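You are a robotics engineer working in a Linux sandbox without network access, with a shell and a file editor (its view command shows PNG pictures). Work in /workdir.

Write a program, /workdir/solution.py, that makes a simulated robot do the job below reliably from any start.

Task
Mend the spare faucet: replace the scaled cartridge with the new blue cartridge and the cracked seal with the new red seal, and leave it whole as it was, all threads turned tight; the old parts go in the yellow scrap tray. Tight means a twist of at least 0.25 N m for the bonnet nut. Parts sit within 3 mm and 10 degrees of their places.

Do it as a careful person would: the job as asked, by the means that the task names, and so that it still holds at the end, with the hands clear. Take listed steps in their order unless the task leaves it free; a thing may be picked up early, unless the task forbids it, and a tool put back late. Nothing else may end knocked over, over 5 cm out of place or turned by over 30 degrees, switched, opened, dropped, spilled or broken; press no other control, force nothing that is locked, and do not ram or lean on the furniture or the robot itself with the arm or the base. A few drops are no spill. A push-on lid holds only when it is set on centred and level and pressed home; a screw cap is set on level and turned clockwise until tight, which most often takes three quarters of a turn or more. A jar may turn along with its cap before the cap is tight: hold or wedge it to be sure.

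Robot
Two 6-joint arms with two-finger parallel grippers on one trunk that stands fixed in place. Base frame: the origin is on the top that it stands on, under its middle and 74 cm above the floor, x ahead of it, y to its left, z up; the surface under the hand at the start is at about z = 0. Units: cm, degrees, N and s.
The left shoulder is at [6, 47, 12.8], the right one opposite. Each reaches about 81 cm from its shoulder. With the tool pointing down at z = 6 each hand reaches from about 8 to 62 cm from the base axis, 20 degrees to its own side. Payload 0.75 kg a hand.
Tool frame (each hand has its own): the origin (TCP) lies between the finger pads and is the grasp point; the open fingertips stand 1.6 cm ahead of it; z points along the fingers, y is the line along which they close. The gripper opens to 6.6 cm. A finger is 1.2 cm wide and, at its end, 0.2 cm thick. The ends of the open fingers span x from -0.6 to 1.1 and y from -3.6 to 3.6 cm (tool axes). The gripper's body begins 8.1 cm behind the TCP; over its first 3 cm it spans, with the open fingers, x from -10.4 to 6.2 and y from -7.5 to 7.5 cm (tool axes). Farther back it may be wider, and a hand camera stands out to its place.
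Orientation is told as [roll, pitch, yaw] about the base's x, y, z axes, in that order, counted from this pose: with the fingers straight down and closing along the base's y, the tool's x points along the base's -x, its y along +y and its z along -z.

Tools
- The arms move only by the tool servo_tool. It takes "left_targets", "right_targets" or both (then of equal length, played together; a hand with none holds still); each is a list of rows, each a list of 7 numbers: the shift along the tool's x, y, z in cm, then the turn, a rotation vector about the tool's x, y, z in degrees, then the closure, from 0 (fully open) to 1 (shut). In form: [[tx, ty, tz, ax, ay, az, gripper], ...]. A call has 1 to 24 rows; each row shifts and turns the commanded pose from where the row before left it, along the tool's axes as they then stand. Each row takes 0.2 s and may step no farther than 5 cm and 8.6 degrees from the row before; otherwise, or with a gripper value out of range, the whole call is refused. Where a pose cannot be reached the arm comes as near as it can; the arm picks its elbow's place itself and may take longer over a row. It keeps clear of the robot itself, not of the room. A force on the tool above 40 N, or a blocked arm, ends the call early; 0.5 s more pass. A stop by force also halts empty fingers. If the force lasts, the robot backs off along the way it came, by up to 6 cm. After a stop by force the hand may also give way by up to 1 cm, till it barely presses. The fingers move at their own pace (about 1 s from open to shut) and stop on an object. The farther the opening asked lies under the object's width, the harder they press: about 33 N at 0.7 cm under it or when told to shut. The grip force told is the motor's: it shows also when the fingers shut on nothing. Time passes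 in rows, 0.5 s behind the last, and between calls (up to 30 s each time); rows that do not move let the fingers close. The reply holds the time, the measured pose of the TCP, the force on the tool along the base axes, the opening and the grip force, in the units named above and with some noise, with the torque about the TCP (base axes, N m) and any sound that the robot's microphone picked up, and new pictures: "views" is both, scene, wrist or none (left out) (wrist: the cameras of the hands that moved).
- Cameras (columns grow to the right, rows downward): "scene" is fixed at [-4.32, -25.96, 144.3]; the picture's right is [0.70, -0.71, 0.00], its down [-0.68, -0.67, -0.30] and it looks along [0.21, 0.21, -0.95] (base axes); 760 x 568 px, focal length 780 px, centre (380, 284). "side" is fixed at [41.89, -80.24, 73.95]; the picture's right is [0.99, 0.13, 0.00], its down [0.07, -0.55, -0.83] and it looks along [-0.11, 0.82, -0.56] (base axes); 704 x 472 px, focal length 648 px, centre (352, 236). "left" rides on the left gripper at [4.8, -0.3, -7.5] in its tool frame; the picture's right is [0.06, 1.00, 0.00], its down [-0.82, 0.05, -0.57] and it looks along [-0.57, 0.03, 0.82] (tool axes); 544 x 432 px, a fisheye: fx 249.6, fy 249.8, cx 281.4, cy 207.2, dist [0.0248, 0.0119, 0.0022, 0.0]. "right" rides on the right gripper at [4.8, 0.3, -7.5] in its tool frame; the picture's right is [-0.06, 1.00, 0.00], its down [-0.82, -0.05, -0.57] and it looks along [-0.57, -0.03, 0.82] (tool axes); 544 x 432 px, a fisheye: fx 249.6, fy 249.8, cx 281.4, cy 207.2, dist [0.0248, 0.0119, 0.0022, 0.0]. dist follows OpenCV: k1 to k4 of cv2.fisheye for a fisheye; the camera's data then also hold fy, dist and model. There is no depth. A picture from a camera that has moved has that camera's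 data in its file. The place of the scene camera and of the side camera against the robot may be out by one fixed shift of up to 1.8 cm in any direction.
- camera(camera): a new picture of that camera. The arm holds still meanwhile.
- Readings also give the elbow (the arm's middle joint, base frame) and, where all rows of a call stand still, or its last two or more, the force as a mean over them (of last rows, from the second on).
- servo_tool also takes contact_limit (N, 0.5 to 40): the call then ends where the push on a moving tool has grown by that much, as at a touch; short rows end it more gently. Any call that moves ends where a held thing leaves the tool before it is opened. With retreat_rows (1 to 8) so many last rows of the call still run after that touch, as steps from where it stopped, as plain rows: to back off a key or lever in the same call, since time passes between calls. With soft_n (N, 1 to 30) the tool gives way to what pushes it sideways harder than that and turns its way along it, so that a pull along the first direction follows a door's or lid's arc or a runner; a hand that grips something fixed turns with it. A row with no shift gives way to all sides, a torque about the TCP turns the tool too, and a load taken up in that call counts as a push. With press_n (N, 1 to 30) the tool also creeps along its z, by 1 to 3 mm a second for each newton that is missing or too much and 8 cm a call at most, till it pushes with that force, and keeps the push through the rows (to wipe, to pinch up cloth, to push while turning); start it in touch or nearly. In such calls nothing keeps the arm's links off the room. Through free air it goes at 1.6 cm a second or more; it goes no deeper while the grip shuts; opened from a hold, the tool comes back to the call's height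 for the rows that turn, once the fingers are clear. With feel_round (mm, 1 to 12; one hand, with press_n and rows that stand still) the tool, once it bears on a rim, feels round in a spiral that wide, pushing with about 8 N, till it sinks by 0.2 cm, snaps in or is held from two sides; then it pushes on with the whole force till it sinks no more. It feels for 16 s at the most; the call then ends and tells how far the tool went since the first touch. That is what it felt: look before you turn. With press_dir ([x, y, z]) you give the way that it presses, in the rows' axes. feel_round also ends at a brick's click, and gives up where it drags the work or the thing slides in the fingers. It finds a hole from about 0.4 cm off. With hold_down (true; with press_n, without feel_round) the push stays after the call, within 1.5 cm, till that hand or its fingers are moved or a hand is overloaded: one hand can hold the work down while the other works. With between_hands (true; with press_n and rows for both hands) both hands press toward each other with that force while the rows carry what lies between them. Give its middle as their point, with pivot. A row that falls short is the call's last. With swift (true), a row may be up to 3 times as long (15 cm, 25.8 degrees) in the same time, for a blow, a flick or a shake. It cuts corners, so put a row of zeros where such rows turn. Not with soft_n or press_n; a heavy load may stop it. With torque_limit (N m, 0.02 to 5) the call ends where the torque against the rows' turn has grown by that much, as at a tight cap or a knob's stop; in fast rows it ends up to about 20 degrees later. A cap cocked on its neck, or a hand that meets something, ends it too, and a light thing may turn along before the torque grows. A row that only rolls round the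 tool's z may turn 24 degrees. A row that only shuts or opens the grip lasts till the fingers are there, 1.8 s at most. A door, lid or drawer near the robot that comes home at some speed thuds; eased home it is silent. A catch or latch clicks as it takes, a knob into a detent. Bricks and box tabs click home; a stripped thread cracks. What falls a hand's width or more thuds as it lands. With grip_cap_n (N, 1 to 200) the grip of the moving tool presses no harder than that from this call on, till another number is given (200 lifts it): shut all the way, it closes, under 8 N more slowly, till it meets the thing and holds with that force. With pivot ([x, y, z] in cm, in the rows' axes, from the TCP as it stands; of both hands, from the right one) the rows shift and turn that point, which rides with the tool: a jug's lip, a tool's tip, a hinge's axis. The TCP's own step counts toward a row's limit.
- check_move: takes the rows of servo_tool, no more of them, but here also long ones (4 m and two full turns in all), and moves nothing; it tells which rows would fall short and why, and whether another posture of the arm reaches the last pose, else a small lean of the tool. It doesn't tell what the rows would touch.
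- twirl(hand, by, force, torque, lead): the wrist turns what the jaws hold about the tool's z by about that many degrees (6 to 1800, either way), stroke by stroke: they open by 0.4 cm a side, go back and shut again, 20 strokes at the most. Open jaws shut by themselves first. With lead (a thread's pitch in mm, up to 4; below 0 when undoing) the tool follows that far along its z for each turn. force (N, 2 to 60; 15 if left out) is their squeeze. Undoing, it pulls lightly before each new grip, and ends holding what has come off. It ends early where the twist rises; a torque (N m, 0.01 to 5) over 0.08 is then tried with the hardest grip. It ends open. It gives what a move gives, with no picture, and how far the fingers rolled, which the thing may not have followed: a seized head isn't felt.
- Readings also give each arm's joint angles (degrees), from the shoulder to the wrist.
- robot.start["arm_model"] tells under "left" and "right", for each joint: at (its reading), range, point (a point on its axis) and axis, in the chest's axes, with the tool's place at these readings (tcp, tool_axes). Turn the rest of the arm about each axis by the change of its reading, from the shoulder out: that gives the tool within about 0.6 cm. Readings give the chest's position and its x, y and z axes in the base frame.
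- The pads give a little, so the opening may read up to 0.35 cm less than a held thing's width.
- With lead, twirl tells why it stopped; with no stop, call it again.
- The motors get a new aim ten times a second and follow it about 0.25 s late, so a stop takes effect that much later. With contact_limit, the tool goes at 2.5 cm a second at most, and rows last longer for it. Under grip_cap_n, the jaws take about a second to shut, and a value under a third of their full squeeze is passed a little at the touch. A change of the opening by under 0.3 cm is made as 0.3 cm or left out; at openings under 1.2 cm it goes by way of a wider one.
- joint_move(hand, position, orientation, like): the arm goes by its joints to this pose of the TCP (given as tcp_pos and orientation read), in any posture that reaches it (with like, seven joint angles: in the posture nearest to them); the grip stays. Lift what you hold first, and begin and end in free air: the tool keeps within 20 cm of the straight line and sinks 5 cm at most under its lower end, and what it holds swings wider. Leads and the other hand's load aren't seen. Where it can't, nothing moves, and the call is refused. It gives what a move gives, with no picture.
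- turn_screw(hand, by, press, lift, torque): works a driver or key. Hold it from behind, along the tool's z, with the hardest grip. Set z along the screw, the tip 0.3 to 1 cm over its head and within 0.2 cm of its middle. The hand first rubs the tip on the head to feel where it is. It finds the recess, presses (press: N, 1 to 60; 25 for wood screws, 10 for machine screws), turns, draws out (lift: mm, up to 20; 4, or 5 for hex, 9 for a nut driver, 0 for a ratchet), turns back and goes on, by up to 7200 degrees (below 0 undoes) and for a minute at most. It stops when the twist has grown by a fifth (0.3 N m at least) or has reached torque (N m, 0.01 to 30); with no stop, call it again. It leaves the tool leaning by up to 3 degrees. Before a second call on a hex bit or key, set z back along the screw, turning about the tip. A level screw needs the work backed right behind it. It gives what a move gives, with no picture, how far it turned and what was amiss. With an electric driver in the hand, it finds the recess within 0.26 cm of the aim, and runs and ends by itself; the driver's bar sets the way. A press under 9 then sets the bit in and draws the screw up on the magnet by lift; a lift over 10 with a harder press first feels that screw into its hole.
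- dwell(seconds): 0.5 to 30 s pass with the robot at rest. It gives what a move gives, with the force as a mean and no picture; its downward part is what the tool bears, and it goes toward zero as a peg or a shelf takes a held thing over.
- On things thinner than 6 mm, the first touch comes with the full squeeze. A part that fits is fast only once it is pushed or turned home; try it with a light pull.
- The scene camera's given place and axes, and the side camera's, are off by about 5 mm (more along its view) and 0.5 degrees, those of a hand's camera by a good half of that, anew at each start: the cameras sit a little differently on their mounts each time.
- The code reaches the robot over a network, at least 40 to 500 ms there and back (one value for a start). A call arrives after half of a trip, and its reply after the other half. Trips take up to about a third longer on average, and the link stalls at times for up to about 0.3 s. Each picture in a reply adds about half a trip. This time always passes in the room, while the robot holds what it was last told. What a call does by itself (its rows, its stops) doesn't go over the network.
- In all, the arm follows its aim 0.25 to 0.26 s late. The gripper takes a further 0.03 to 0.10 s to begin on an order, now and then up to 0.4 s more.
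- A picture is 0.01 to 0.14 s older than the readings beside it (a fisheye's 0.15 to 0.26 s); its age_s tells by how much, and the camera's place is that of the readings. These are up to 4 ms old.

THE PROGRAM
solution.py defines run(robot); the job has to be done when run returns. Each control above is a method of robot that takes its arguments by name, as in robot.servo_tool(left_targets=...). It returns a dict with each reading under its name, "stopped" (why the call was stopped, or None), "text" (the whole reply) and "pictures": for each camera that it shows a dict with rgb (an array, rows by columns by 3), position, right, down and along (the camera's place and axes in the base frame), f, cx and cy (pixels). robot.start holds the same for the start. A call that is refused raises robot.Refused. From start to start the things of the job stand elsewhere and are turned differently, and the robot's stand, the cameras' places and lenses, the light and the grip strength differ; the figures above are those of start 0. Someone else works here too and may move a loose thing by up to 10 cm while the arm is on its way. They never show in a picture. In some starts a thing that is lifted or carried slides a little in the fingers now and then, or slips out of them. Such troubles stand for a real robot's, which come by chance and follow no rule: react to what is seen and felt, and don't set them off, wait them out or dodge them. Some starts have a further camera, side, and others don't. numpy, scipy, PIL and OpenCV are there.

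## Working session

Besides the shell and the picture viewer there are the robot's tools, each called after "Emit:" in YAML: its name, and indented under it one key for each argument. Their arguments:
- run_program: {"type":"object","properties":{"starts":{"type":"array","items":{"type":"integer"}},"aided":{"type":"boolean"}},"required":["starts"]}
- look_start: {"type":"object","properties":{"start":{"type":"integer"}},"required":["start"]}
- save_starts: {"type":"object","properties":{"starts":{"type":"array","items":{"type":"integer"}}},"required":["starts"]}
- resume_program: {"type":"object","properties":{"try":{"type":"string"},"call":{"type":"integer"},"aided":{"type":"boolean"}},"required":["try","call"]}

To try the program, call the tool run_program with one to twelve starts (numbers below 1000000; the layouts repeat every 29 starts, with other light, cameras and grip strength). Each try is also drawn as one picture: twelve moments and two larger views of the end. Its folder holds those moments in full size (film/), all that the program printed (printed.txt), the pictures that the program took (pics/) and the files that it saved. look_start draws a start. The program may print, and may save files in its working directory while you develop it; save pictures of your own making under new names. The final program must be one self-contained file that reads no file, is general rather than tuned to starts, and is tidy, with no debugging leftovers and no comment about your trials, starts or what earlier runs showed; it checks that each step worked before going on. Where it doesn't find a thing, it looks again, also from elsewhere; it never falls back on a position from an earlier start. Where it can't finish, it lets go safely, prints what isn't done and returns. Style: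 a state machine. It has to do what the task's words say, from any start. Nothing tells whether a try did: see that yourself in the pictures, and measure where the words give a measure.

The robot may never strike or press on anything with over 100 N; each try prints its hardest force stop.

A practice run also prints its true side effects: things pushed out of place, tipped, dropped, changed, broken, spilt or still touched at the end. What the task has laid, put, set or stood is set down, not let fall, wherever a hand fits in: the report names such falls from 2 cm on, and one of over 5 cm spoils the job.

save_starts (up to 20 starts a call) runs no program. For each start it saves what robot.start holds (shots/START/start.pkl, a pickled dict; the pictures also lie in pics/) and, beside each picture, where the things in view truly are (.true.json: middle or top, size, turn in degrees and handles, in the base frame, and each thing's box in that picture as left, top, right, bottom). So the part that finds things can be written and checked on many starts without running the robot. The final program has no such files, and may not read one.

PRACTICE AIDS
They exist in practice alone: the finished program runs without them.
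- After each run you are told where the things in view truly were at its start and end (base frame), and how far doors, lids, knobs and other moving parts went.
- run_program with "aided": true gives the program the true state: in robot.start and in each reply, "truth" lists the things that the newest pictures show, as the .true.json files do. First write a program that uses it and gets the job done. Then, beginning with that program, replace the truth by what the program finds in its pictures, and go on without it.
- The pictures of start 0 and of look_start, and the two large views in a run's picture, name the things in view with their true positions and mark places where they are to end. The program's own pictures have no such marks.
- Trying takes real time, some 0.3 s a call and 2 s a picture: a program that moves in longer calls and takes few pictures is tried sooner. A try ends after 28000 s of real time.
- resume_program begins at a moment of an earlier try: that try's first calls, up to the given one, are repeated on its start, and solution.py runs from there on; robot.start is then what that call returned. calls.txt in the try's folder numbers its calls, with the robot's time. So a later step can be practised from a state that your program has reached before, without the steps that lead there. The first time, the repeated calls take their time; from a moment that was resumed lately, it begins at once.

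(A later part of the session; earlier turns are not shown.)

```bash
cd /workdir && cat src/a_base.py src/d_arm.py
```

```text
"""Mends the spare faucet: strips it, scraps the old seal and cartridge, fits the new ones and builds it up again.

The hand cameras find everything by fitting the parts' known shapes to picture edges. Lengths are in cm."""
import copy
import re
from collections import Counter, namedtuple

import cv2
import numpy as np
from scipy.spatial import cKDTree

UP = np.array([0.0, 0.0, 1.0])
FULL_OPEN = 6.6


class Trouble(Exception):
    """A step did not work out."""


# ---------------------------------------------------------------- geometry

def vec(*values):
    return np.array(values, float)


def rot(v):
    return cv2.Rodrigues(np.asarray(v, float))[0]


def rot_vector(R):
    return cv2.Rodrigues(np.ascontiguousarray(R))[0].ravel()


def rot_y(degrees):
    return rot([0, np.radians(degrees), 0])


def rot_z(degrees):
    return rot([0, 0, np.radians(degrees)])


def nearest_rotation(M):
    u, _, v = np.linalg.svd(M)
    return u @ v


def unit(v):
    return v / (np.linalg.norm(v, axis=-1, keepdims=True) + 1e-9)


def wrap(degrees, period=360):
    return (degrees + period / 2) % period - period / 2


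def bearing(v):
    return np.degrees(np.arctan2(v[1], v[0]))


def level_length(v):
    return np.hypot(v[..., 0], v[..., 1])


def grid(*axes):
    return np.stack(np.meshgrid(*axes, indexing="ij"), -1).reshape(-1, len(axes)).astype(float)


def attitude(heading, lean=0.0):
    """Tool axes: fingers down, their tips swung by `lean` toward `heading`, the jaws closing level."""
    return rot_z(heading) @ rot_y(-lean) @ np.diag([-1.0, 1.0, -1.0])


class Pose(namedtuple("Pose", "p R")):
    """A position and three axes."""

    def __matmul__(self, other):
        return Pose(self.place(other.p), self.R @ other.R)

    def inverse(self):
        return Pose(-self.p @ self.R, self.R.T)

    def place(self, points):
        return points @ self.R.T + self.p

    def local(self, points):
        return (points - self.p) @ self.R

    def plus(self, shift):
        return Pose(self.p + shift, self.R)

    def changed(self, change):
        return Pose(self.p + change[:3], rot(change[3:]) @ self.R)

    def change_from(self, other):
        return np.r_[self.p - other.p, rot_vector(self.R @ other.R.T)]

    def at_height(self, z):
        return Pose(vec(self.p[0], self.p[1], z), self.R)

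    def back(self, distance):
        return self.plus(-distance * self.R[:, 2])

    @property
    def yaw(self):
        return bearing(self.R[:, 1]) - 90

    @property
    def tilt(self):
        return np.degrees(np.arccos(np.clip(self.R[2, 2], -1, 1)))


def upright(x=0.0, y=0.0, z=0.0, yaw=0.0):
    return Pose(vec(x, y, z), rot_z(yaw))


def read_pose(reply, side):
    roll, pitch, yaw = reply[side + "_orientation"]
    return Pose(vec(*reply[side + "_tcp_pos"]), rot_z(yaw) @ rot_y(pitch) @ rot([np.radians(roll), 0, 0]) @ attitude(0))


class Kinematics:
    """The arm's six turning joints, as robot.start describes them."""
    JOINTS = [0, 1, 3, 4, 5, 6]

    def __init__(self, start, side):
        model = start["arm_model"][side]
        chest = np.array(start["chest position"])
        self.home = np.radians(model["at"])[self.JOINTS]
        self.limits = np.radians(model["range"])[self.JOINTS]
        self.points = np.array(model["point"])[self.JOINTS] + chest
        self.axes = unit(np.array(model["axis"])[self.JOINTS])
        self.tool = Pose(np.array(model["tcp"]) + chest, nearest_rotation(np.array(model["tool_axes"]).T))

    def forward(self, q):
        """The tool's pose and its Jacobian."""
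        R, t, axes, points = np.eye(3), np.zeros(3), np.empty((6, 3)), np.empty((6, 3))
        for i in range(6):
            axes[i], points[i] = R @ self.axes[i], R @ self.points[i] + t
            R = R @ rot(self.axes[i] * (q[i] - self.home[i]))
            t = points[i] - R @ self.points[i]
        pose = Pose(t, R) @ self.tool
        return pose, np.vstack([np.cross(axes, pose.p - points).T, axes.T])

    def inverse(self, pose, q):
        """Joint angles near q for a pose, and by how much they miss it."""
        q, scale = np.array(q, float), vec(1, 1, 1, 20, 20, 20)
        for _ in range(30):
            now, J = self.forward(q)
            miss, J = scale * pose.change_from(now), scale[:, None] * J
            if np.abs(miss).max() < 2e-3:
                break
            step = np.linalg.solve(J.T @ J + 0.3 * np.eye(6), J.T @ miss)
            q += step * min(1.0, 0.4 / np.abs(step).max())
            q[2] = max(q[2], np.radians(14))
        return q, np.linalg.norm(miss)


# ---------------------------------------------------------------- pictures

def sample(image, uv):
    """Bilinear values of a picture at pixel positions of any shape; zero outside it."""
    flat = uv.reshape(-1, 2)
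    table = np.zeros((-(-max(len(flat), 1) // 1024) * 1024, 2), np.float32)
    table[:len(flat)] = np.clip(flat, -9, 9999)
    out = cv2.remap(image, table.reshape(-1, 1024, 2), None, cv2.INTER_LINEAR)
    return out.reshape(-1, *image.shape[2:])[:len(flat)].reshape(*uv.shape[:-1], *image.shape[2:])


def profiles(image, uv, normal, steps):
    return sample(image, uv[:, None] + steps[None, :, None] * normal[:, None])


def peak_centre(strength, steps):
    """Where along each profile its strongest rise lies, to a fraction of a pixel."""
    top = np.maximum(strength - 0.4 * strength.max(1, keepdims=True), 0) * (strength > 0)
    return (top * steps).sum(1) / (top.sum(1) + 1e-6)


# One finger's corners in the tool frame, y counted outward from its pad: back, tip, tip, pad's edge.
FINGER = np.array([[1.108, 1.6, -0.501], [0.876, 0.0, 1.614], [-0.161, 0.0, 1.617], [-0.722, 0.052, -1.141]])


class View:
    """One picture, the maps drawn from it, and its camera (axes: right, down, along)."""

    def __init__(self, picture):
        axes = np.array([picture["right"], picture["down"], picture["along"]], float).T
        self.pose = Pose(vec(*picture["position"]), nearest_rotation(axes))
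        self.focal = vec(picture["f"], picture.get("fy", picture["f"]))
        self.centre = vec(picture["cx"], picture["cy"]) - 0.5
        self.dist = picture.get("dist")
        self.rgb = np.asarray(picture["rgb"], np.float32)
        self.crisp, self.soft = (cv2.GaussianBlur(self.rgb, (0, 0), blur) for blur in (0.7, 1.0))
        red, green, blue = cv2.split(self.soft)
        self.value = np.maximum(np.maximum(red, green), blue)
        self.warmth = (red - blue) / (red + blue + 20)
        level = np.percentile(self.value[::6, ::6], 85)
        dark = (self.value < 22) | ((self.value < 0.3 * level) & (self.warmth < 0.25))
        self.lit = 1 - cv2.dilate(dark.astype(np.uint8), np.ones((5, 5), np.uint8)).astype(np.float32)
        gx, gy = (cv2.Sobel(self.soft, -1, *way, scale=0.125) for way in ((1, 0), (0, 1)))
        xx, yy, xy = (cv2.GaussianBlur((a * b).sum(-1), (0, 0), 0.8) for a, b in ((gx, gx), (gy, gy), (gx, gy)))
        self.noise = max(1.0, 1.5 * float(np.sqrt(np.percentile((xx + yy)[::4, ::4], 55))))
        self.grain = np.dstack([xx - yy, 2 * xy]) / (xx + yy + (1.5 * self.noise) ** 2)[..., None]
        self.clear = np.ones_like(self.value)

    def posed(self, pose):
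        """The same picture, with the camera's pose given in another frame."""
        other = copy.copy(self)
        other.pose = pose
        return other

    def mask_hand(self, mount, width):
        """Leaves out the fingers and the dark corners; `mount` is the camera's pose in the tool frame."""
        cv2.circle(self.clear, tuple(int(v) for v in self.centre), 480, 0.0, 400)
        for sign in (-1, 1):
            back, tip, heel, root = self.posed(mount).project((FINGER + [0, width / 2, 0]) * [1, sign, 1])
            shape = np.int32([back, tip, heel, root, 5 * root - 4 * heel, back + [600 * sign, 600], back + [600 * sign, 0]])
            cv2.fillPoly(self.clear, [shape], 0.0)
            cv2.polylines(self.clear, [shape], True, 0.0, 6)

    def _bend(self, angle):
        k, a = self.dist, angle * angle
        return 1 + a * (k[0] + a * (k[1] + a * (k[2] + a * k[3])))

    def project(self, points):
        X = self.pose.local(points)
        if self.dist is None:
            return X[..., :2] / np.maximum(X[..., 2:], 1e-3) * self.focal + self.centre
        radius = level_length(X) + 1e-9
        angle = np.arctan2(radius, X[..., 2])
        return X[..., :2] * (angle * self._bend(angle) / radius)[..., None] * self.focal + self.centre

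    def at_height(self, uv, z):
        """Where the rays through these pixels meet a level plane."""
        m = (np.asarray(uv, float) - self.centre) / self.focal
        radius = np.linalg.norm(m, axis=-1, keepdims=True) + 1e-9
        angle = np.arctan(radius)
        for _ in range(0 if self.dist is None else 8):
            angle = radius / self._bend(angle)
        rays = np.concatenate([m * np.sin(angle) / radius, np.cos(angle)], -1) @ self.pose.R.T
        return self.pose.p + rays * (z - self.pose.p[2]) / np.minimum(rays[..., 2:], -1e-3)

    def slope(self, points):
        """Pixels of the points, and how they move for each cm of shift."""
        uv = self.project(points)
        return uv, np.stack([self.project(points + 1e-3 * e) - uv for e in np.eye(3)], -1) * 1e3

    def edge_frame(self, points, tangents, outward):
        """Pixels of edge points, their outward normals in the picture, and how far they move along these per cm."""
        uv, slope = self.slope(points)
        along = unit(np.einsum("nij,nj->ni", slope, tangents))
        normal = np.c_[along[:, 1], -along[:, 0]]
        normal *= np.where(np.einsum("ni,nij,nj->n", normal, slope, outward) < 0, -1, 1)[:, None]
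        return uv, normal, np.einsum("ni,nij->nj", normal, slope)


def fit_mount(view, width):
    """For a view posed in the tool frame: the camera position at which the fingers' outline fits, and how well."""
    points, tangents, outward = [], [], []
    for sign in (-1, 1):
        corner = (FINGER + [0, width / 2, 0]) * [1, sign, 1]
        for a, b, t, out in ((1, 0, np.linspace(0.12, 1, 14), [1, 0, 1]), (1, 2, np.linspace(0.2, 0.8, 8), [0, -sign, 0]),
                             (2, 3, np.linspace(0.08, 1, 14), [0, -sign, 0])):
            points.append(corner[a] + t[:, None] * (corner[b] - corner[a]))
            tangents.append(np.tile(corner[b] - corner[a], (len(t), 1)))
            outward.append(np.tile(out, (len(t), 1)))
    points, tangents, outward = np.vstack(points), np.vstack(tangents), np.vstack(outward)
    normal, (uv, slope) = view.edge_frame(points, tangents, outward)[1], view.slope(points)
    span = np.arange(-0.8, 0.81, 0.08)
    shifts = grid(span, span, span[::2])
    moved = uv + (shifts @ slope.reshape(-1, 3).T).reshape(len(shifts), -1, 2)
    level = np.log(view.value + 15)
    inner = sample(level, moved - 2.5 * normal)
    score = np.clip(sample(level, moved + 2.5 * normal) - inner, -0.3, 0.7).sum(1) - 0.5 * inner.sum(1)
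    shift, steps = shifts[score.argmax()], np.arange(-4, 4.1, 0.5)
    for scale in (2.0, 0.8, 0.8):
        uv, normal, gain = view.edge_frame(points + shift, tangents, outward)
        grey = profiles(view.rgb, uv, normal, steps).mean(-1)
        miss = peak_centre(grey[:, 2:] - grey[:, :-2], steps[1:-1])
        weight = np.clip((grey[:, -3:] - grey[:, :3]).mean(1) / 25, 0, 1) ** 2 / (1 + (miss / scale) ** 2)
        shift = shift + np.linalg.solve(gain.T @ (gain * weight[:, None]) + np.eye(3), gain.T @ (weight * miss))
    return view.pose.p - shift, weight.mean()


# ---------------------------------------------------------------- one arm

HAND_CORNERS = vec([0.9, 0, 1.6], [-0.2, 0, 1.6], [6.4, 0, -7.0], [-10.4, 0, -8.1])


def falls_short(text):
    return any(float(cm) > 1.0 or float(turn) > 3 for cm, turn in re.findall(r"short by ([\d.]+) cm and ([\d.]+) deg", text))


class Arm:
    """Moves one hand in the work frame. It keeps an estimate of how the true pose differs from
    the one read (an offset for each joint and one for the shoulder), renewed by the pictures."""
    FRICTION = np.radians([0.15, 0.7, 0.35, 0.22, 0.2, 0.3])
    PLAY = np.radians([0.2, 0.3, 0.3, 0.7, 0.7, 1.2])

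    def __init__(self, robot, side, frame, bench):
        self.robot, self.side, self.frame, self.bench = robot, side, frame, bench
        self.kin = Kinematics(robot.start, side)
        self.sign = 1 if side == "left" else -1
        self.error = np.zeros(9)
        self.doubt = np.diag(np.r_[np.radians([1.0, 0.7, 0.7, 2.5, 2.5, 2.5]), 2.0, 2.0, 0.5] ** 2)
        self.strain = np.zeros(6)
        self.closure, self.held, self.held_width, self.heard = 0.0, None, 0.0, ""
        self.mounts = []
        self._read(robot.start)
        self.seen_at = self.q

    def _read(self, reply):
        self.reply = reply
        rough = np.radians(reply[self.side + "_joint angles"])[Kinematics.JOINTS]
        self.q = self.kin.inverse(read_pose(reply, self.side), rough)[0]
        self.width = reply[self.side + "_width"]

    def pose(self):
        return self.frame.inverse() @ self.kin.forward(self.q + self.error[:6])[0].plus(self.error[6:])

    def jacobian(self):
        J = self.kin.forward(self.q + self.error[:6])[1]
        return np.vstack([self.frame.R.T @ J[:3], self.frame.R.T @ J[3:]])

    def solve(self, pose, near):
        q, miss = self.kin.inverse((self.frame @ pose).plus(-self.error[6:]), near + self.error[:6])
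        return q - self.error[:6], miss

    def shoulder(self):
        return self.frame.local(self.kin.points[1] + self.error[6:])

    def outward(self, p):
        """The heading from the shoulder to a point."""
        return bearing(p - self.shoulder())

    def rolled(self):
        """The wrist's roll, counted anticlockwise from above."""
        return self.sign * np.degrees(self.q[5])

    def twist(self, pose):
        """About how far the wrist is rolled in a pose."""
        return wrap(pose.yaw - self.outward(pose.back(20).p))

    def reaches(self, pose):
        q = self.kin.home.copy()
        q[0] = self.kin.axes[0, 2] * np.radians(self.outward(pose.back(20).p) + self.frame.yaw)
        q[5] = self.sign * np.radians(self.twist(pose))
        q, miss = self.solve(pose, q)
        spare = np.minimum(q - self.kin.limits[:, 0], self.kin.limits[:, 1] - q)
        return miss < 0.05 and np.degrees(spare.min()) > 8 and np.degrees(q[2]) > 20 and np.degrees(q[4]) > 12

    def eased(self, pose):
        """The pose, leaned outward if the arm needs that to reach it."""
        across = rot_z(self.outward(pose.p)) @ vec(0, -1, 0)
        leaned = (Pose(pose.p, rot(np.radians(lean) * across) @ pose.R) for lean in (0, 10, 20, 30))
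        return next(filter(self.reaches, leaned), pose)

    def may_pass(self, poses):
        """Tells whether the joints can follow through these poses and the robot lets them."""
        try:
            self.path(poses, 4.0)
        except Trouble:
            return False
        last, q, rows = self.kin.forward(self.q)[0], self.q, []
        for pose in poses:
            q = self.solve(pose, q)[0]
            step = last.inverse() @ self.kin.forward(q)[0]
            rows.append([float(v) for v in (*step.p, *np.degrees(rot_vector(step.R)), self.closure)])
            last = last @ step
        text = self.robot.check_move(**{self.side + "_targets": rows})["text"]
        NCALL[0] += 1; dbg("  check", poses[-1].p, text[:300])  # DEV
        return not falls_short(text)

    # ---- moving

    def send(self, rows, **options):
        """One call of the servo; tells whether it ran to its end."""
        rows = [[float(v) for v in row] for row in rows]
        self._read(self.robot.servo_tool(**{self.side + "_targets": rows}, **options))
        logged(self, rows, options)  # DEV
        self.heard += " ".join(line for line in self.reply["text"].splitlines() if line.startswith("heard"))
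        part, stopped = self.held, self.reply["stopped"] or ""
        if part and (self.width < 0.6 * self.held_width or "left the tool" in stopped):
            part.pose, part.where, self.held = self.pose() @ part.pose, None, None
            raise Trouble("the %s slipped from the hand" % part.name)
        return not stopped and not falls_short(self.reply["text"])

    def still(self, count):
        return [[0] * 6 + [self.closure]] * count

    def path(self, poses, step):
        """Joint angles along straight lines through the poses, one set for each row."""
        last, q, joints = self.pose(), self.q, []
        for pose in poses:
            change = pose.change_from(last)
            count = int(np.ceil(max(np.linalg.norm(change[:3]) / step, np.degrees(np.linalg.norm(change[3:])) / 7.5, 1)))
            for t in np.arange(1, count + 1) / count:
                q, miss = self.solve(last.changed(t * change), q)
                joints.append(q)
            if miss > 1.0 or np.any(np.abs(q - self.kin.limits.mean(1)) > np.ptp(self.kin.limits, axis=1) / 2):
                raise Trouble("the %s hand does not reach %s" % (self.side, np.round(pose.p, 1)))
            last = pose
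        return joints

    def follow(self, joints, look=False, touching=False, **options):
        """Runs through joint angles, aiming past each by what the joint's friction holds back.
        With `touching`, what it falls short by is taken as strain that the next move undoes."""
        aim, rows, last = self.kin.forward(self.q + self.strain)[0], [], self.q
        lead = np.clip(self.strain, -self.FRICTION, self.FRICTION)
        for q in joints:
            moving = np.abs(q - last) > np.radians(0.04)
            lead, last = np.where(moving, np.sign(q - last) * self.FRICTION, lead), np.where(moving, q, last)
            step = aim.inverse() @ self.kin.forward(last + lead)[0]
            turn, aim = rot_vector(step.R), aim @ step
            parts = int(max(np.linalg.norm(step.p) / 4.95, np.degrees(np.linalg.norm(turn)) / 8.55)) + 1
            rows += [[*step.p @ rot(turn * k / parts) / parts, *np.degrees(turn / parts), self.closure] for k in range(parts)]
        rows += self.still(2 * look)
        self.strain = np.zeros(6)
        for k in range(0, len(rows), 24):
            if not self.send(rows[k:k + 24], **options, **({"views": "wrist"} if look and k + 24 >= len(rows) else {})):
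                return False
        strain = last + lead - self.q
        self.strain = strain if touching else np.clip(strain, -self.FRICTION, self.FRICTION)
        return True

    def move(self, *poses, step=4.0, look=False):
        """Goes through the poses; with `look` it returns a view from the last one."""
        if not self.follow(self.path(poses, step), look):
            raise Trouble("the %s hand was held up on its way" % self.side)
        return self.look(self.reply["pictures"][self.side]) if look else None

    def route(self, goal):
        """Poses that lead up over all that stands in the way, across without overturning the wrist, and down."""
        now, things = self.pose(), self.bench.obstacles()
        way = np.linspace(now.p, goal.p, 12)
        load = np.vstack([HAND_CORNERS, self.held.pose.place(self.held.points)]) if self.held else HAND_CORNERS
        hang = -min((load @ pose.R[2]).min() for pose in (now, goal))
        cruise = things[level_length(things[:, None] - way).min(1) < 13, 2].max(initial=6) + hang + 0.8
        first, last = now.at_height(max(now.p[2], cruise)), goal.at_height(max(goal.p[2], cruise))
        rolled = self.twist(now) + 360 * round((self.rolled() - self.twist(now)) / 360)
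        swing = wrap(self.outward(goal.back(20).p) - self.outward(now.back(20).p)) + self.twist(goal) - rolled
        leans, count = [rot_z(-pose.yaw) @ pose.R for pose in (now, goal)], int(abs(swing) / 60) + 1
        across = [Pose(first.p + t * (last.p - first.p), rot_z(now.yaw + t * swing) @ rot(t * rot_vector(leans[1] @ leans[0].T)) @ leans[0])
                  for t in np.arange(1, count) / count]
        via = [first] * int(first.p[2] > now.p[2] + 0.2) + across + [last] * int(last.p[2] > goal.p[2] + 0.2)
        return [self.eased(pose) for pose in via] + [goal]

    def travel(self, goal, look=False):
        return self.move(*self.route(goal), look=look)

    def rest(self):
        """Withdraws to the arm's own side."""
        now = self.frame @ self.pose()
        if now.p[1] * self.sign < 38 or now.p[2] < 22:
            self.travel(self.frame.inverse() @ Pose(vec(24, 42 * self.sign, 26), attitude(0)))

    def settle(self, pose, tolerance=0.07, depth=0.15, tries=4):
        """Corrects the pose by small steps, sparing the shoulder, which sticks most."""
        scale = vec(tolerance, tolerance, depth, *np.radians([1.0, 1.0, 1.2]))
        for _ in range(tries):
            miss, J = pose.change_from(self.pose()) / scale, self.jacobian() / scale[:, None]
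            dbg("  settle", miss[:3] * scale[:3], np.degrees(miss[3:] * scale[3:]))  # DEV
            if np.abs(miss).max() <= 1:
                break
            step = np.linalg.lstsq(J * [1, 0, 1, 1, 1, 1], miss, rcond=None)[0]
            if not self.follow([self.q + (step if np.abs(J @ step - miss).max() < 0.6 else np.linalg.solve(J, miss))]):
                raise Trouble("the %s hand was held up" % self.side)

    def sink(self, pose, stride=0.9):
        """Goes down to the pose in short stages, or till something holds the hand up; returns how far it stays above."""
        for _ in range(14):
            before = self.pose().p[2]
            stage = max(pose.p[2], before - stride)
            if before - stage < 0.08:
                break
            self.follow(self.path([pose.at_height(stage)], 0.35), touching=True, contact_limit=22)
            dbg("  sink", pose.at_height(stage).p - self.pose().p)  # DEV
            if before - self.pose().p[2] < 0.4 * (before - stage):
                break
        if np.any(np.abs(self.strain) > 1.3 * self.FRICTION):
            self.follow([self.q])
        return self.pose().p[2] - pose.p[2]

    def press(self, force, **options):
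        self.send(self.still(7), press_n=force, press_dir=[float(v) for v in -UP @ self.pose().R], **options)
        self.strain = np.zeros(6)

    def grip(self, width, **options):
        self.closure = float(np.clip(1 - width / FULL_OPEN, 0, 1))
        self.send(self.still(1), **options)
        return self.width

    def roll(self, angle, pace=23.9, look=False, **options):
        """Rolls the wrist to an angle; tells whether it got there."""
        turn = self.rolled() - angle
        count = int(abs(turn) / pace) + 1
        rows = [[0, 0, 0, 0, 0, turn / count, self.closure]] * count + self.still(2 * look)
        shown = {"views": "wrist"} if look else {}
        return all(self.send(rows[k:k + 24], **options, **shown) for k in range(0, len(rows), 24))

    # ---- seeing

    def look(self, picture=None):
        """A view posed in the work frame, whose landmarks have renewed the arm's error and the faucet's place."""
        if picture is None:
            reply = self.robot.camera(camera=self.side)
            logged_picture(self, reply)  # DEV
            picture = reply["pictures"][self.side]
        view = View(picture)
        given = read_pose(self.reply, self.side).inverse() @ view.pose
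        if self.held is None and len(self.mounts) < 7 and self.width > 3:
            position, quality = fit_mount(view.posed(given), self.width)
            self.mounts += [position] * int(quality > 0.3 or not self.mounts)
            self.mount = Pose(np.median(self.mounts, 0), given.R)
            dbg("  mount", self.side, position, round(quality, 2), self.width)  # DEV
        view.mask_hand(self.mount, self.width)
        travel = np.abs(self.q - self.seen_at)
        drift = np.r_[0.6 * np.minimum(travel, self.PLAY) + np.radians(0.03), [0.01 + 0.05 * travel[:3].max()] * 3]
        self.doubt, self.seen_at = self.doubt + np.diag(drift ** 2), self.q
        view.pose = self.pose() @ self.mount
        view.marks = self._use_landmarks(view) if view.pose.p[2] > 14 else np.zeros(3)
        view.pose = self.pose() @ self.mount
        logged_look(self, view, picture)  # DEV
        return view

    def _use_landmarks(self, view):
        J, hand = self.jacobian(), self.pose()
        A = np.block([[J[:3] + np.cross(J[3:].T, view.pose.p - hand.p).T, self.frame.R.T], [J[3:], np.zeros((3, 3))]])
        spread = A @ self.doubt @ A.T
        cover = self.bench.loose_bulk() + (self.held.bulk(hand) if self.held else Solid())
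        camera, faucet, told, marks = fit_landmarks(view, spread, self.bench.faucet, cover)
        change = camera.change_from(view.pose)
        surprise = change @ np.linalg.solve(spread + np.diag(np.r_[[0.1] * 3, np.radians([0.3] * 3)] ** 2), change)
        dbg("  marks", self.side, marks, "change", change[:3], np.degrees(change[3:]), "surprise %.1f" % surprise)  # DEV
        if marks.sum() < 30:
            return np.zeros(3)
        if surprise > 25:
            self.doubt = self.doubt + np.diag(np.r_[self.PLAY, 0.1, 0.1, 0.1] ** 2)
            return np.zeros(3)
        self.error = self.error + self.doubt @ A.T @ np.linalg.solve(spread, change)
        self.doubt = np.linalg.inv(np.linalg.inv(self.doubt) + A.T @ told @ A)
        if marks[1:].sum() > 20:
            self.bench.faucet = faucet
        return marks
```

```bash
cd /workdir && cat src/b_solids.py src/c_board.py
```

```text
# ---------------------------------------------------------------- solids and their edges

class Solid:
    """A rigid shape. Each row of `edges` is a point, its tangent, the normals of the two faces that meet
    there and 1 for a crease; `bulk` holds tests that tell which points lie inside."""

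    def __init__(self, edges=np.zeros((0, 13)), bulk=()):
        self.edges, self.bulk = edges, list(bulk)

    def __add__(self, other):
        return Solid(np.vstack([self.edges, other.edges]), self.bulk + other.bulk)

    def moved(self, pose):
        edges = self.edges.copy()
        edges[:, :12] = (edges[:, :12].reshape(-1, 3) @ pose.R.T).reshape(-1, 12)
        edges[:, :3] += pose.p
        return Solid(edges, [lambda X, test=test: test(pose.local(X)) for test in self.bulk])

    def hides(self, points, eye):
        ray = (eye - points)[:, None]
        X = points[:, None] + np.hstack([unit(ray) * (0.12 * 1.33 ** np.arange(12))[:, None], ray * np.linspace(0.2, 0.8, 10)[:, None]])
        return np.any([np.zeros(len(X), bool)] + [test(X).any(1) for test in self.bulk], 0)

    def outline(self, eye):
        """The rows of `edges` that show from `eye`."""
        ray = eye - self.edges[:, :3]
        one, other = (ray * self.edges[:, 6:9]).sum(1) > 0, (ray * self.edges[:, 9:12]).sum(1) > 0
        rows = self.edges[(one != other) | (one & (self.edges[:, 12] > 0))]
        return rows[~self.hides(rows[:, :3], eye)]


def turned(*profile, spacing=0.2):
    """A solid about z. The profile runs up the outside and in over the top: (radius, height, crease)."""
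    r, z, crease = np.array(profile, float).T
    faces = np.vstack([[0, -1], unit(np.c_[np.diff(z), -np.diff(r)])])
    angle = np.arange(48) * np.pi / 24

    def ring(radial, axial, by=0.0):
        return np.c_[radial * np.cos(angle + by), radial * np.sin(angle + by), np.full(48, axial)]

    rows = []
    for k in range(len(r) - 1):
        rim = np.c_[ring(r[k], z[k]), ring(1, 0, np.pi / 2), ring(*faces[k]), ring(*faces[k + 1]), np.full(48, crease[k])]
        rows.append(rim[::1 if r[k] > 1.15 else 2])
        count = round((z[k + 1] - z[k]) / spacing) if r[k + 1] > 0 else 0
        for t in (np.arange(count) + 0.5) / max(count, 1):
            rows.append(np.c_[ring(r[k] + t * (r[k + 1] - r[k]), z[k] + t * (z[k + 1] - z[k])),
                              ring(-faces[k + 1, 1], faces[k + 1, 0]), ring(*faces[k + 1], -np.pi / 48),
                              ring(*faces[k + 1], np.pi / 48), np.zeros(48)])
    top = z.argmax() + 1
    return Solid(np.vstack(rows), [lambda X: level_length(X) < np.interp(X[..., 2], z[:top], r[:top], 0, 0) - 0.04])


def block(x0, x1, y0, y1, z0, z1, spacing=0.2):
    middle, half = vec(x0 + x1, y0 + y1, z0 + z1) / 2, vec(x1 - x0, y1 - y0, z1 - z0) / 2
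    axes, rows = np.eye(3), []
    for k in range(3):
        count = max(round(2 * half[k] / spacing), 1)
        for t in (2 * np.arange(count) + 1) / count - 1:
            rows += [[*middle + half * (t * axes[k] + a + b), *axes[k], *a, *b, 1]
                     for a in (axes[k - 1], -axes[k - 1]) for b in (axes[k - 2], -axes[k - 2])]
    return Solid(np.array(rows), [lambda X: (np.abs(X - middle) < half - 0.04).all(-1)])


def doubt_of(shift, turn, arm=np.zeros(3)):
    """The square root of a pose's covariance: it may be off by these cm and degrees, and it turns
    about a point from which `arm` leads to its origin."""
    root = np.diag(np.r_[shift, np.radians(turn)])
    root[:3, 3:] = np.cross(root[3:, 3:], arm).T
    return root


def seen_edges(view, solid, pose, cover):
    """The solid's edge points that show in the view, counted from its origin, and their tangents."""
    rows = solid.outline(pose.local(view.pose.p))
    points = pose.place(rows[:, :3])
    clear = (sample(view.clear, view.project(points)) > 0.5) & ~cover.hides(points, view.pose.p)
    return points[clear] - pose.p, rows[clear, 3:6] @ pose.R.T


DRAWS = np.vstack([np.zeros(6), np.random.RandomState(0).randn(3000, 6)])


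def scan_solid(view, solid, pose, doubt, cover=Solid(), count=2000):
    """Tries poses within the doubt; returns the one whose edges best run along the picture's, and how well."""
    points, tangents = seen_edges(view, solid, pose, cover)
    if len(points) < 20:
        return pose, 0.0
    pick = np.linspace(0, len(points) - 1, min(len(points), 140)).astype(int)
    uv, slope = view.slope(pose.p + points[pick])
    along = unit(np.einsum("nij,nj->ni", slope, tangents[pick]))
    across = np.c_[along[:, 1] ** 2 - along[:, 0] ** 2, -2 * along[:, 0] * along[:, 1]]
    slope = np.concatenate([slope, np.cross(points[pick, None], slope)], -1).reshape(-1, 6) @ doubt
    draws = 1.2 * DRAWS[:count]
    for narrow in (0.3, 0.1, 0.0):
        moved = uv + (draws @ slope.T).reshape(len(draws), -1, 2)
        score = np.einsum("knc,nc->k", sample(view.grain, moved), across) / (len(pick) + 10)
        best = np.argsort(0.004 * (draws ** 2).sum(1) - score)[:count // 100]
        draws = (draws[best, None] + narrow * DRAWS[:30]).reshape(-1, 6)
    return pose.changed(doubt @ draws[0]), float(score[best[0]])


def fit_solid(view, solid, pose, doubt, cover=Solid(), start=None):
    """The pose near the given one at which the solid's edges fit best, and the share of them that is seen there."""
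    given, prior = pose, np.linalg.inv(doubt @ doubt.T)
    pose = start or scan_solid(view, solid, pose, doubt, cover)[0]
    for reach in (3.5, 2.5, 1.8, 1.5):
        points, tangents = seen_edges(view, solid, pose, cover)
        if len(points) < 20:
            return given, 0.0
        uv, normal, gain = view.edge_frame(points + pose.p, tangents, np.cross(tangents, view.pose.p - pose.p))
        steps = np.arange(-reach - 1.5, reach + 1.6, 0.5)
        colour = profiles(view.crisp, uv, normal, steps)
        rise = np.linalg.norm(colour[:, 2:] - colour[:, :-2], axis=-1)
        left, here, right = rise[:, :-2], rise[:, 1:-1], rise[:, 2:]
        peaks = (here >= left) * (here > right) * here / (here + 3 * view.noise)
        best = np.arange(len(uv)), (peaks * np.exp(-0.5 * (steps[2:-2] / reach) ** 2)).argmax(1)
        found = steps[2:-2][best[1]] + 0.25 * np.clip((right - left)[best] / ((2 * here - left - right)[best] + 1e-6), -1, 1)
        trust = np.clip(2.5 * peaks[best] - 0.6, 0, 1)
        J, change, step = np.c_[gain, np.cross(points, gain)], pose.change_from(given), np.zeros(6)
        for _ in range(4):
            miss = found - J @ step
            weight = 0.3 * trust / (1 + (miss / (0.6 * reach)) ** 2) ** 2
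            step = np.linalg.solve(J.T @ (J * weight[:, None]) + prior, J.T @ (weight * found) - prior @ change)
        pose = pose.changed(step)
    return pose, float((trust * (np.abs(miss) < 0.8)).sum() / (len(miss) + 10))


# Each shape stands on its origin. The cartridge's lug points along x, the spout and the lever's handle against it.
NUT = turned((2.27, 0, 1), (2.27, 2.7, 1), (1.14, 2.7, 1), (1.14, 0, 0))
DOME = turned((2.64, 0, 1), (2.64, 3.42, 0), (1.81, 4.21, 0), (1.24, 4.21, 1), (1.24, 0, 0))
SEAL = turned((1.51, 0, 1), (1.51, 0.4, 1), (1.03, 0.4, 1), (1.03, 0, 0))
LEVER = turned((1.48, 0, 1), (1.48, 2.1, 0), (1.21, 2.4, 1), (0, 2.4, 0)) + block(-7.8, -0.9, -0.9, 0.9, 1.54, 2.17)
CARTRIDGE = (turned((1.51, 0, 1), (1.51, 3.79, 1), (0, 3.79, 0)) + turned((0.96, 3.79, 1), (0.96, 4.93, 1), (0, 4.93, 0))
             + block(-0.45, 0.45, -0.45, 0.45, 4.93, 7.5, spacing=0.11))
LUG = block(1.4, 1.81, -0.28, 0.28, 2.05, 3.04, spacing=0.1)
BODY = (turned((3.39, 3.7, 1), (3.39, 4.0, 1), (0, 4.0, 0)) + turned((2.64, 4.0, 1), (2.64, 9.89, 1), (0, 9.89, 0))
        + turned((1.86, 9.89, 1), (1.86, 11.27, 1), (1.56, 11.27, 1), (1.56, 0, 0))
        + turned((1.15, 2.0, 0), (1.15, 9.02, 1), (0, 9.02, 0)).moved(Pose(vec(0, 0, 6.56), rot_y(-79.2))))
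TRAY = block(-5, 5, -6.5, 6.5, 0, 2.5)


# ---------------------------------------------------------------- the board and the faucet's slab as landmarks
# The work frame is the board's, with its origin on the table under the faucet's place.
# Boxes are (x from, x to, y from, y to, top).

BOARD = (-11.45, 15.43, -29.0, 29.0, 0.87)
SLAB = (-9.98, 7.0, -7.48, 7.48, 3.67)
COLUMN = (-2.8, 2.8, -2.8, 2.8, 14.0)
SPOUT = (-9.0, 0.0, -1.3, 1.3, 9.4)


def box_rim(box, spacing):
    """Points along a box's top edges, with their outward normals."""
    x0, x1, y0, y1, top = box
    corners = np.array([[x0, y0, top], [x1, y0, top], [x1, y1, top], [x0, y1, top]])
    points, normals = [], []
    for a, b in zip(corners, np.roll(corners, -1, 0)):
        length = np.linalg.norm(b - a)
        t = np.linspace(0.6, length - 0.6, int(length / spacing))[:, None] / length
        points.append(a + t * (b - a))
        normals.append(np.tile(np.cross(b - a, UP) / length, (len(t), 1)))
    return np.vstack(points), np.vstack(normals)


BOARD_RIM, SLAB_RIM = box_rim(BOARD, 0.6), box_rim(SLAB, 0.35)


def behind_box(box, points, eye, foot=0.0, margin=0.4):
    ray = eye - points
    ray = np.where(np.abs(ray) < 1e-6, 1e-6, ray)
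    a = (vec(box[0] - margin, box[2] - margin, foot) - points) / ray
    b = (vec(box[1] + margin, box[3] + margin, box[4] + margin / 2) - points) / ray
    enter, leave = np.minimum(a, b).max(-1), np.maximum(a, b).min(-1)
    return (enter < leave) & (leave > 0)


def landmark_edges(eye, faucet, cover=Solid()):
    """Edges seen from `eye`: points, normals that leave the wood, and 0 for the board's outline,
    1 for the slab against the wood, 2 for the slab's top against its own side."""
    points, normals = BOARD_RIM[0].copy(), BOARD_RIM[1]
    points[((eye - points) * normals).sum(1) > 0, 2] = -0.04
    seen = ~behind_box(SLAB, faucet.local(points), faucet.local(eye))
    top, out = faucet.place(SLAB_RIM[0]), SLAB_RIM[1] @ faucet.R.T
    facing = ((eye - top) * out).sum(1) / (eye[2] - SLAB[4])
    ground = top + (top - eye) * (SLAB[4] - BOARD[4]) / (eye[2] - SLAB[4])
    clear = ((facing < -0.02) & (ground[:, 0] > BOARD[0] + 0.4) & (ground[:, 0] < BOARD[1] - 0.4)) | (facing > 0.15)
    top[facing > 0, 2] += 0.11
    kind = np.r_[np.zeros(seen.sum()), np.where(facing[clear] > 0, 2, 1)]
    points, normals = np.vstack([points[seen], top[clear]]), np.vstack([normals[seen], -out[clear]])
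    sight = faucet.local(points), faucet.local(eye)
    free = ~behind_box(COLUMN, *sight, 0, 0.2) & ~behind_box(SPOUT, *sight, 6, 0.2) & ~cover.hides(points, eye)
    return points[free], normals[free], kind[free]


def contrast(view, shade, inner, outer):
    """How much stronger a shade is at the inner pixels than at the outer ones: the mean along the last axis, 1 at most."""
    maps = np.dstack([shade, view.lit * view.clear])
    inner, outer = sample(maps, inner), sample(maps, outer)
    return (np.clip((inner[..., 0] - outer[..., 0]) / 0.15, -1, 1) * inner[..., 1] * outer[..., 1]).mean(-1)


def place_outline(view, shade, points, normals, placings):
    """The pose, near one of the placings (x, y, yaw), at which an outline best bounds a shade, and how well."""
    def pixels(X):
        flat = (X[:, 0] + 1j * X[:, 1]) * np.exp(1j * np.radians(placings[:, 2:])) + placings[:, :1] + 1j * placings[:, 1:2]
        return view.project(np.dstack([flat.real, flat.imag, np.broadcast_to(X[:, 2], flat.shape)]))

    for margin in (1.5, 0.9, 0.5):
        score = contrast(view, shade, pixels(points - margin * normals), pixels(points + margin * normals))
        best = placings[score > score.max() - 0.01]
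        best = best[np.linalg.norm(best - best.mean(0), axis=1).argmin()]
        placings = best + margin * grid(*[np.linspace(-1.2, 1.2, 11)] * 3) * [1, 1, 60 / level_length(points).max()]
    return upright(best[0], best[1], 0, best[2]), score.max()


def find_board(view):
    """The work frame as a fixed camera sees it."""
    points, normals = np.vstack([BOARD_RIM[0], SLAB_RIM[0]])[::6], np.vstack([BOARD_RIM[1], -SLAB_RIM[1]])[::6]
    return place_outline(view, view.warmth, points, normals, grid(np.arange(15, 55, 1.5), np.arange(-30, 30, 1.5), np.arange(-20, 21, 5)))


def find_slab(view, faucet):
    """The faucet's pose, looked for widely about the given one."""
    placings = vec(*faucet.p[:2], faucet.yaw) + grid(np.arange(-12, 12.1, 1.2), np.arange(-12, 12.1, 1.2), np.arange(-32, 33, 8))
    return place_outline(view, view.warmth, SLAB_RIM[0][::4], -SLAB_RIM[1][::4], placings)


def find_tray(view):
    _, green, blue = cv2.split(view.soft)
    placings = grid(np.arange(-14, 18, 1.2), np.arange(-6, 42, 1.2), np.arange(-90, 90, 15))
    return place_outline(view, 0.6 * (green - blue) / (green + blue + 20), *box_rim((-4.8, 4.8, -6.3, 6.3, 2.8), 1.0), placings)


def turned_to_landmarks(view, faucet):
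    """The view's pose, turned by up to ten degrees about each axis so that the wood's outline fits."""
    points, normals, kind = landmark_edges(view.pose.p, faucet)
    points, normals = points[kind < 2][::3], normals[kind < 2][::3]
    normal, (uv, slope) = view.edge_frame(points, np.cross(normals, UP), normals)[1], view.slope(points)
    slope = np.cross(slope, (points - view.pose.p)[:, None])
    turns = np.radians(grid(*[np.arange(-10.5, 10.6, 1.5)] * 3))
    moved = uv + (turns @ slope.reshape(-1, 3).T).reshape(len(turns), -1, 2)
    return view.pose.changed(np.r_[0, 0, 0, turns[contrast(view, view.warmth, moved - 6 * normal, moved + 6 * normal).argmax()]])


def trace_landmarks(view, uv, normal, kind, reach):
    """How far along its normal each edge is seen from its pixel, and whether it is seen at all."""
    steps = np.arange(-reach - 5, reach + 5.1)
    warmth, lit = profiles(view.warmth, uv, normal, steps), profiles(view.lit, uv, normal, steps) > 0.99
    shade = -0.4 * np.log(profiles(view.soft, uv, normal, steps)[..., 2] + 15)
    level = np.where(kind[:, None] == 2, shade, warmth)
    lit |= (kind[:, None] == 2) & lit[:, -1:]
    drop = (level[:, 3:-7] + level[:, 2:-8] - level[:, 7:-3] - level[:, 8:-2]) / 2
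    drop *= lit[:, 1:-9] & lit[:, 5:-5] & lit[:, 9:-1]
    best = (np.minimum(drop, 0.25) + 0.2 * drop - 0.02 * np.abs(steps[5:-5]) / reach).argmax(1)
    offset = steps[5:-5][best]
    fine = np.arange(-5, 5.1, 0.5)
    colour = profiles(view.rgb, uv + offset[:, None] * normal, normal, fine)
    ground = colour[:, -3:, 0].sum(1) / (colour[:, -3:, 2].sum(1) + 1)
    level = np.where(kind[:, None] == 0, colour[..., 0] - ground[:, None] * colour[..., 2], -colour[..., 2])
    offset = offset + peak_centre((level[:, :-2] - level[:, 2:]) * np.exp(-fine[1:-1] ** 2 / 32), fine[1:-1])
    return offset, (drop[np.arange(len(drop)), best] > 0.06) & (sample(view.clear, uv) > 0.5)


def fit_landmarks(view, spread, faucet, cover=Solid()):
    """Fits the camera's pose, whose covariance is `spread`, and the faucet's to the landmarks. Returns both poses,
    what the picture tells about the first (inverse covariance) and how many points of each kind fit."""
    given, stood = view.pose, faucet
    prior = np.diag(np.r_[np.zeros(6), 1 / vec(0.2, 0.2, np.radians(1.0)) ** 2])
    own = np.zeros((9, 9))
    own[:6, :6] = np.linalg.inv(spread)
    view = view.posed(turned_to_landmarks(view, faucet) if np.diag(spread)[3:].max() > np.radians(2.2) ** 2 else given)
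    for reach in (12, 6, 3):
        points, normals, kind = landmark_edges(view.pose.p, faucet, cover)
        uv, normal, gain = view.edge_frame(points, np.cross(normals, UP), normals)
        offset, seen = trace_landmarks(view, uv, normal, kind, reach)
        points, normal, gain, kind = points[seen], normal[seen], gain[seen], kind[seen]
        found, on_slab, loose = uv[seen] + offset[seen, None] * normal, kind[:, None] > 0, faucet.local(points)
        J = np.c_[-gain, np.cross(gain, points - view.pose.p), on_slab * np.c_[gain[:, :2], np.cross(points - faucet.p, gain)[:, 2]]]
        for scale in reach / vec(2, 3, 4):
            miss = ((found - view.project(np.where(on_slab, faucet.place(loose), points))) * normal).sum(1)
            weight = np.where(kind == 0, 0.3, 0.15) / (1 + (miss / max(scale, 1.0)) ** 2) ** 2
            told, moved = J.T @ (J * weight[:, None]) + prior, faucet.change_from(stood)[[0, 1, 5]]
            step = np.linalg.solve(told + own, J.T @ (weight * miss) - (prior + own) @ np.r_[view.pose.change_from(given), moved])
            view.pose, faucet = view.pose.changed(step[:6]), faucet.changed(vec(*step[6:8], 0, 0, 0, step[8]))
    told = told[:6, :6] - told[:6, 6:] @ np.linalg.solve(told[6:, 6:], told[6:, :6])
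    return view.pose, faucet, told, np.bincount(kind[np.abs(miss) < 1.2].astype(int), minlength=3)
```

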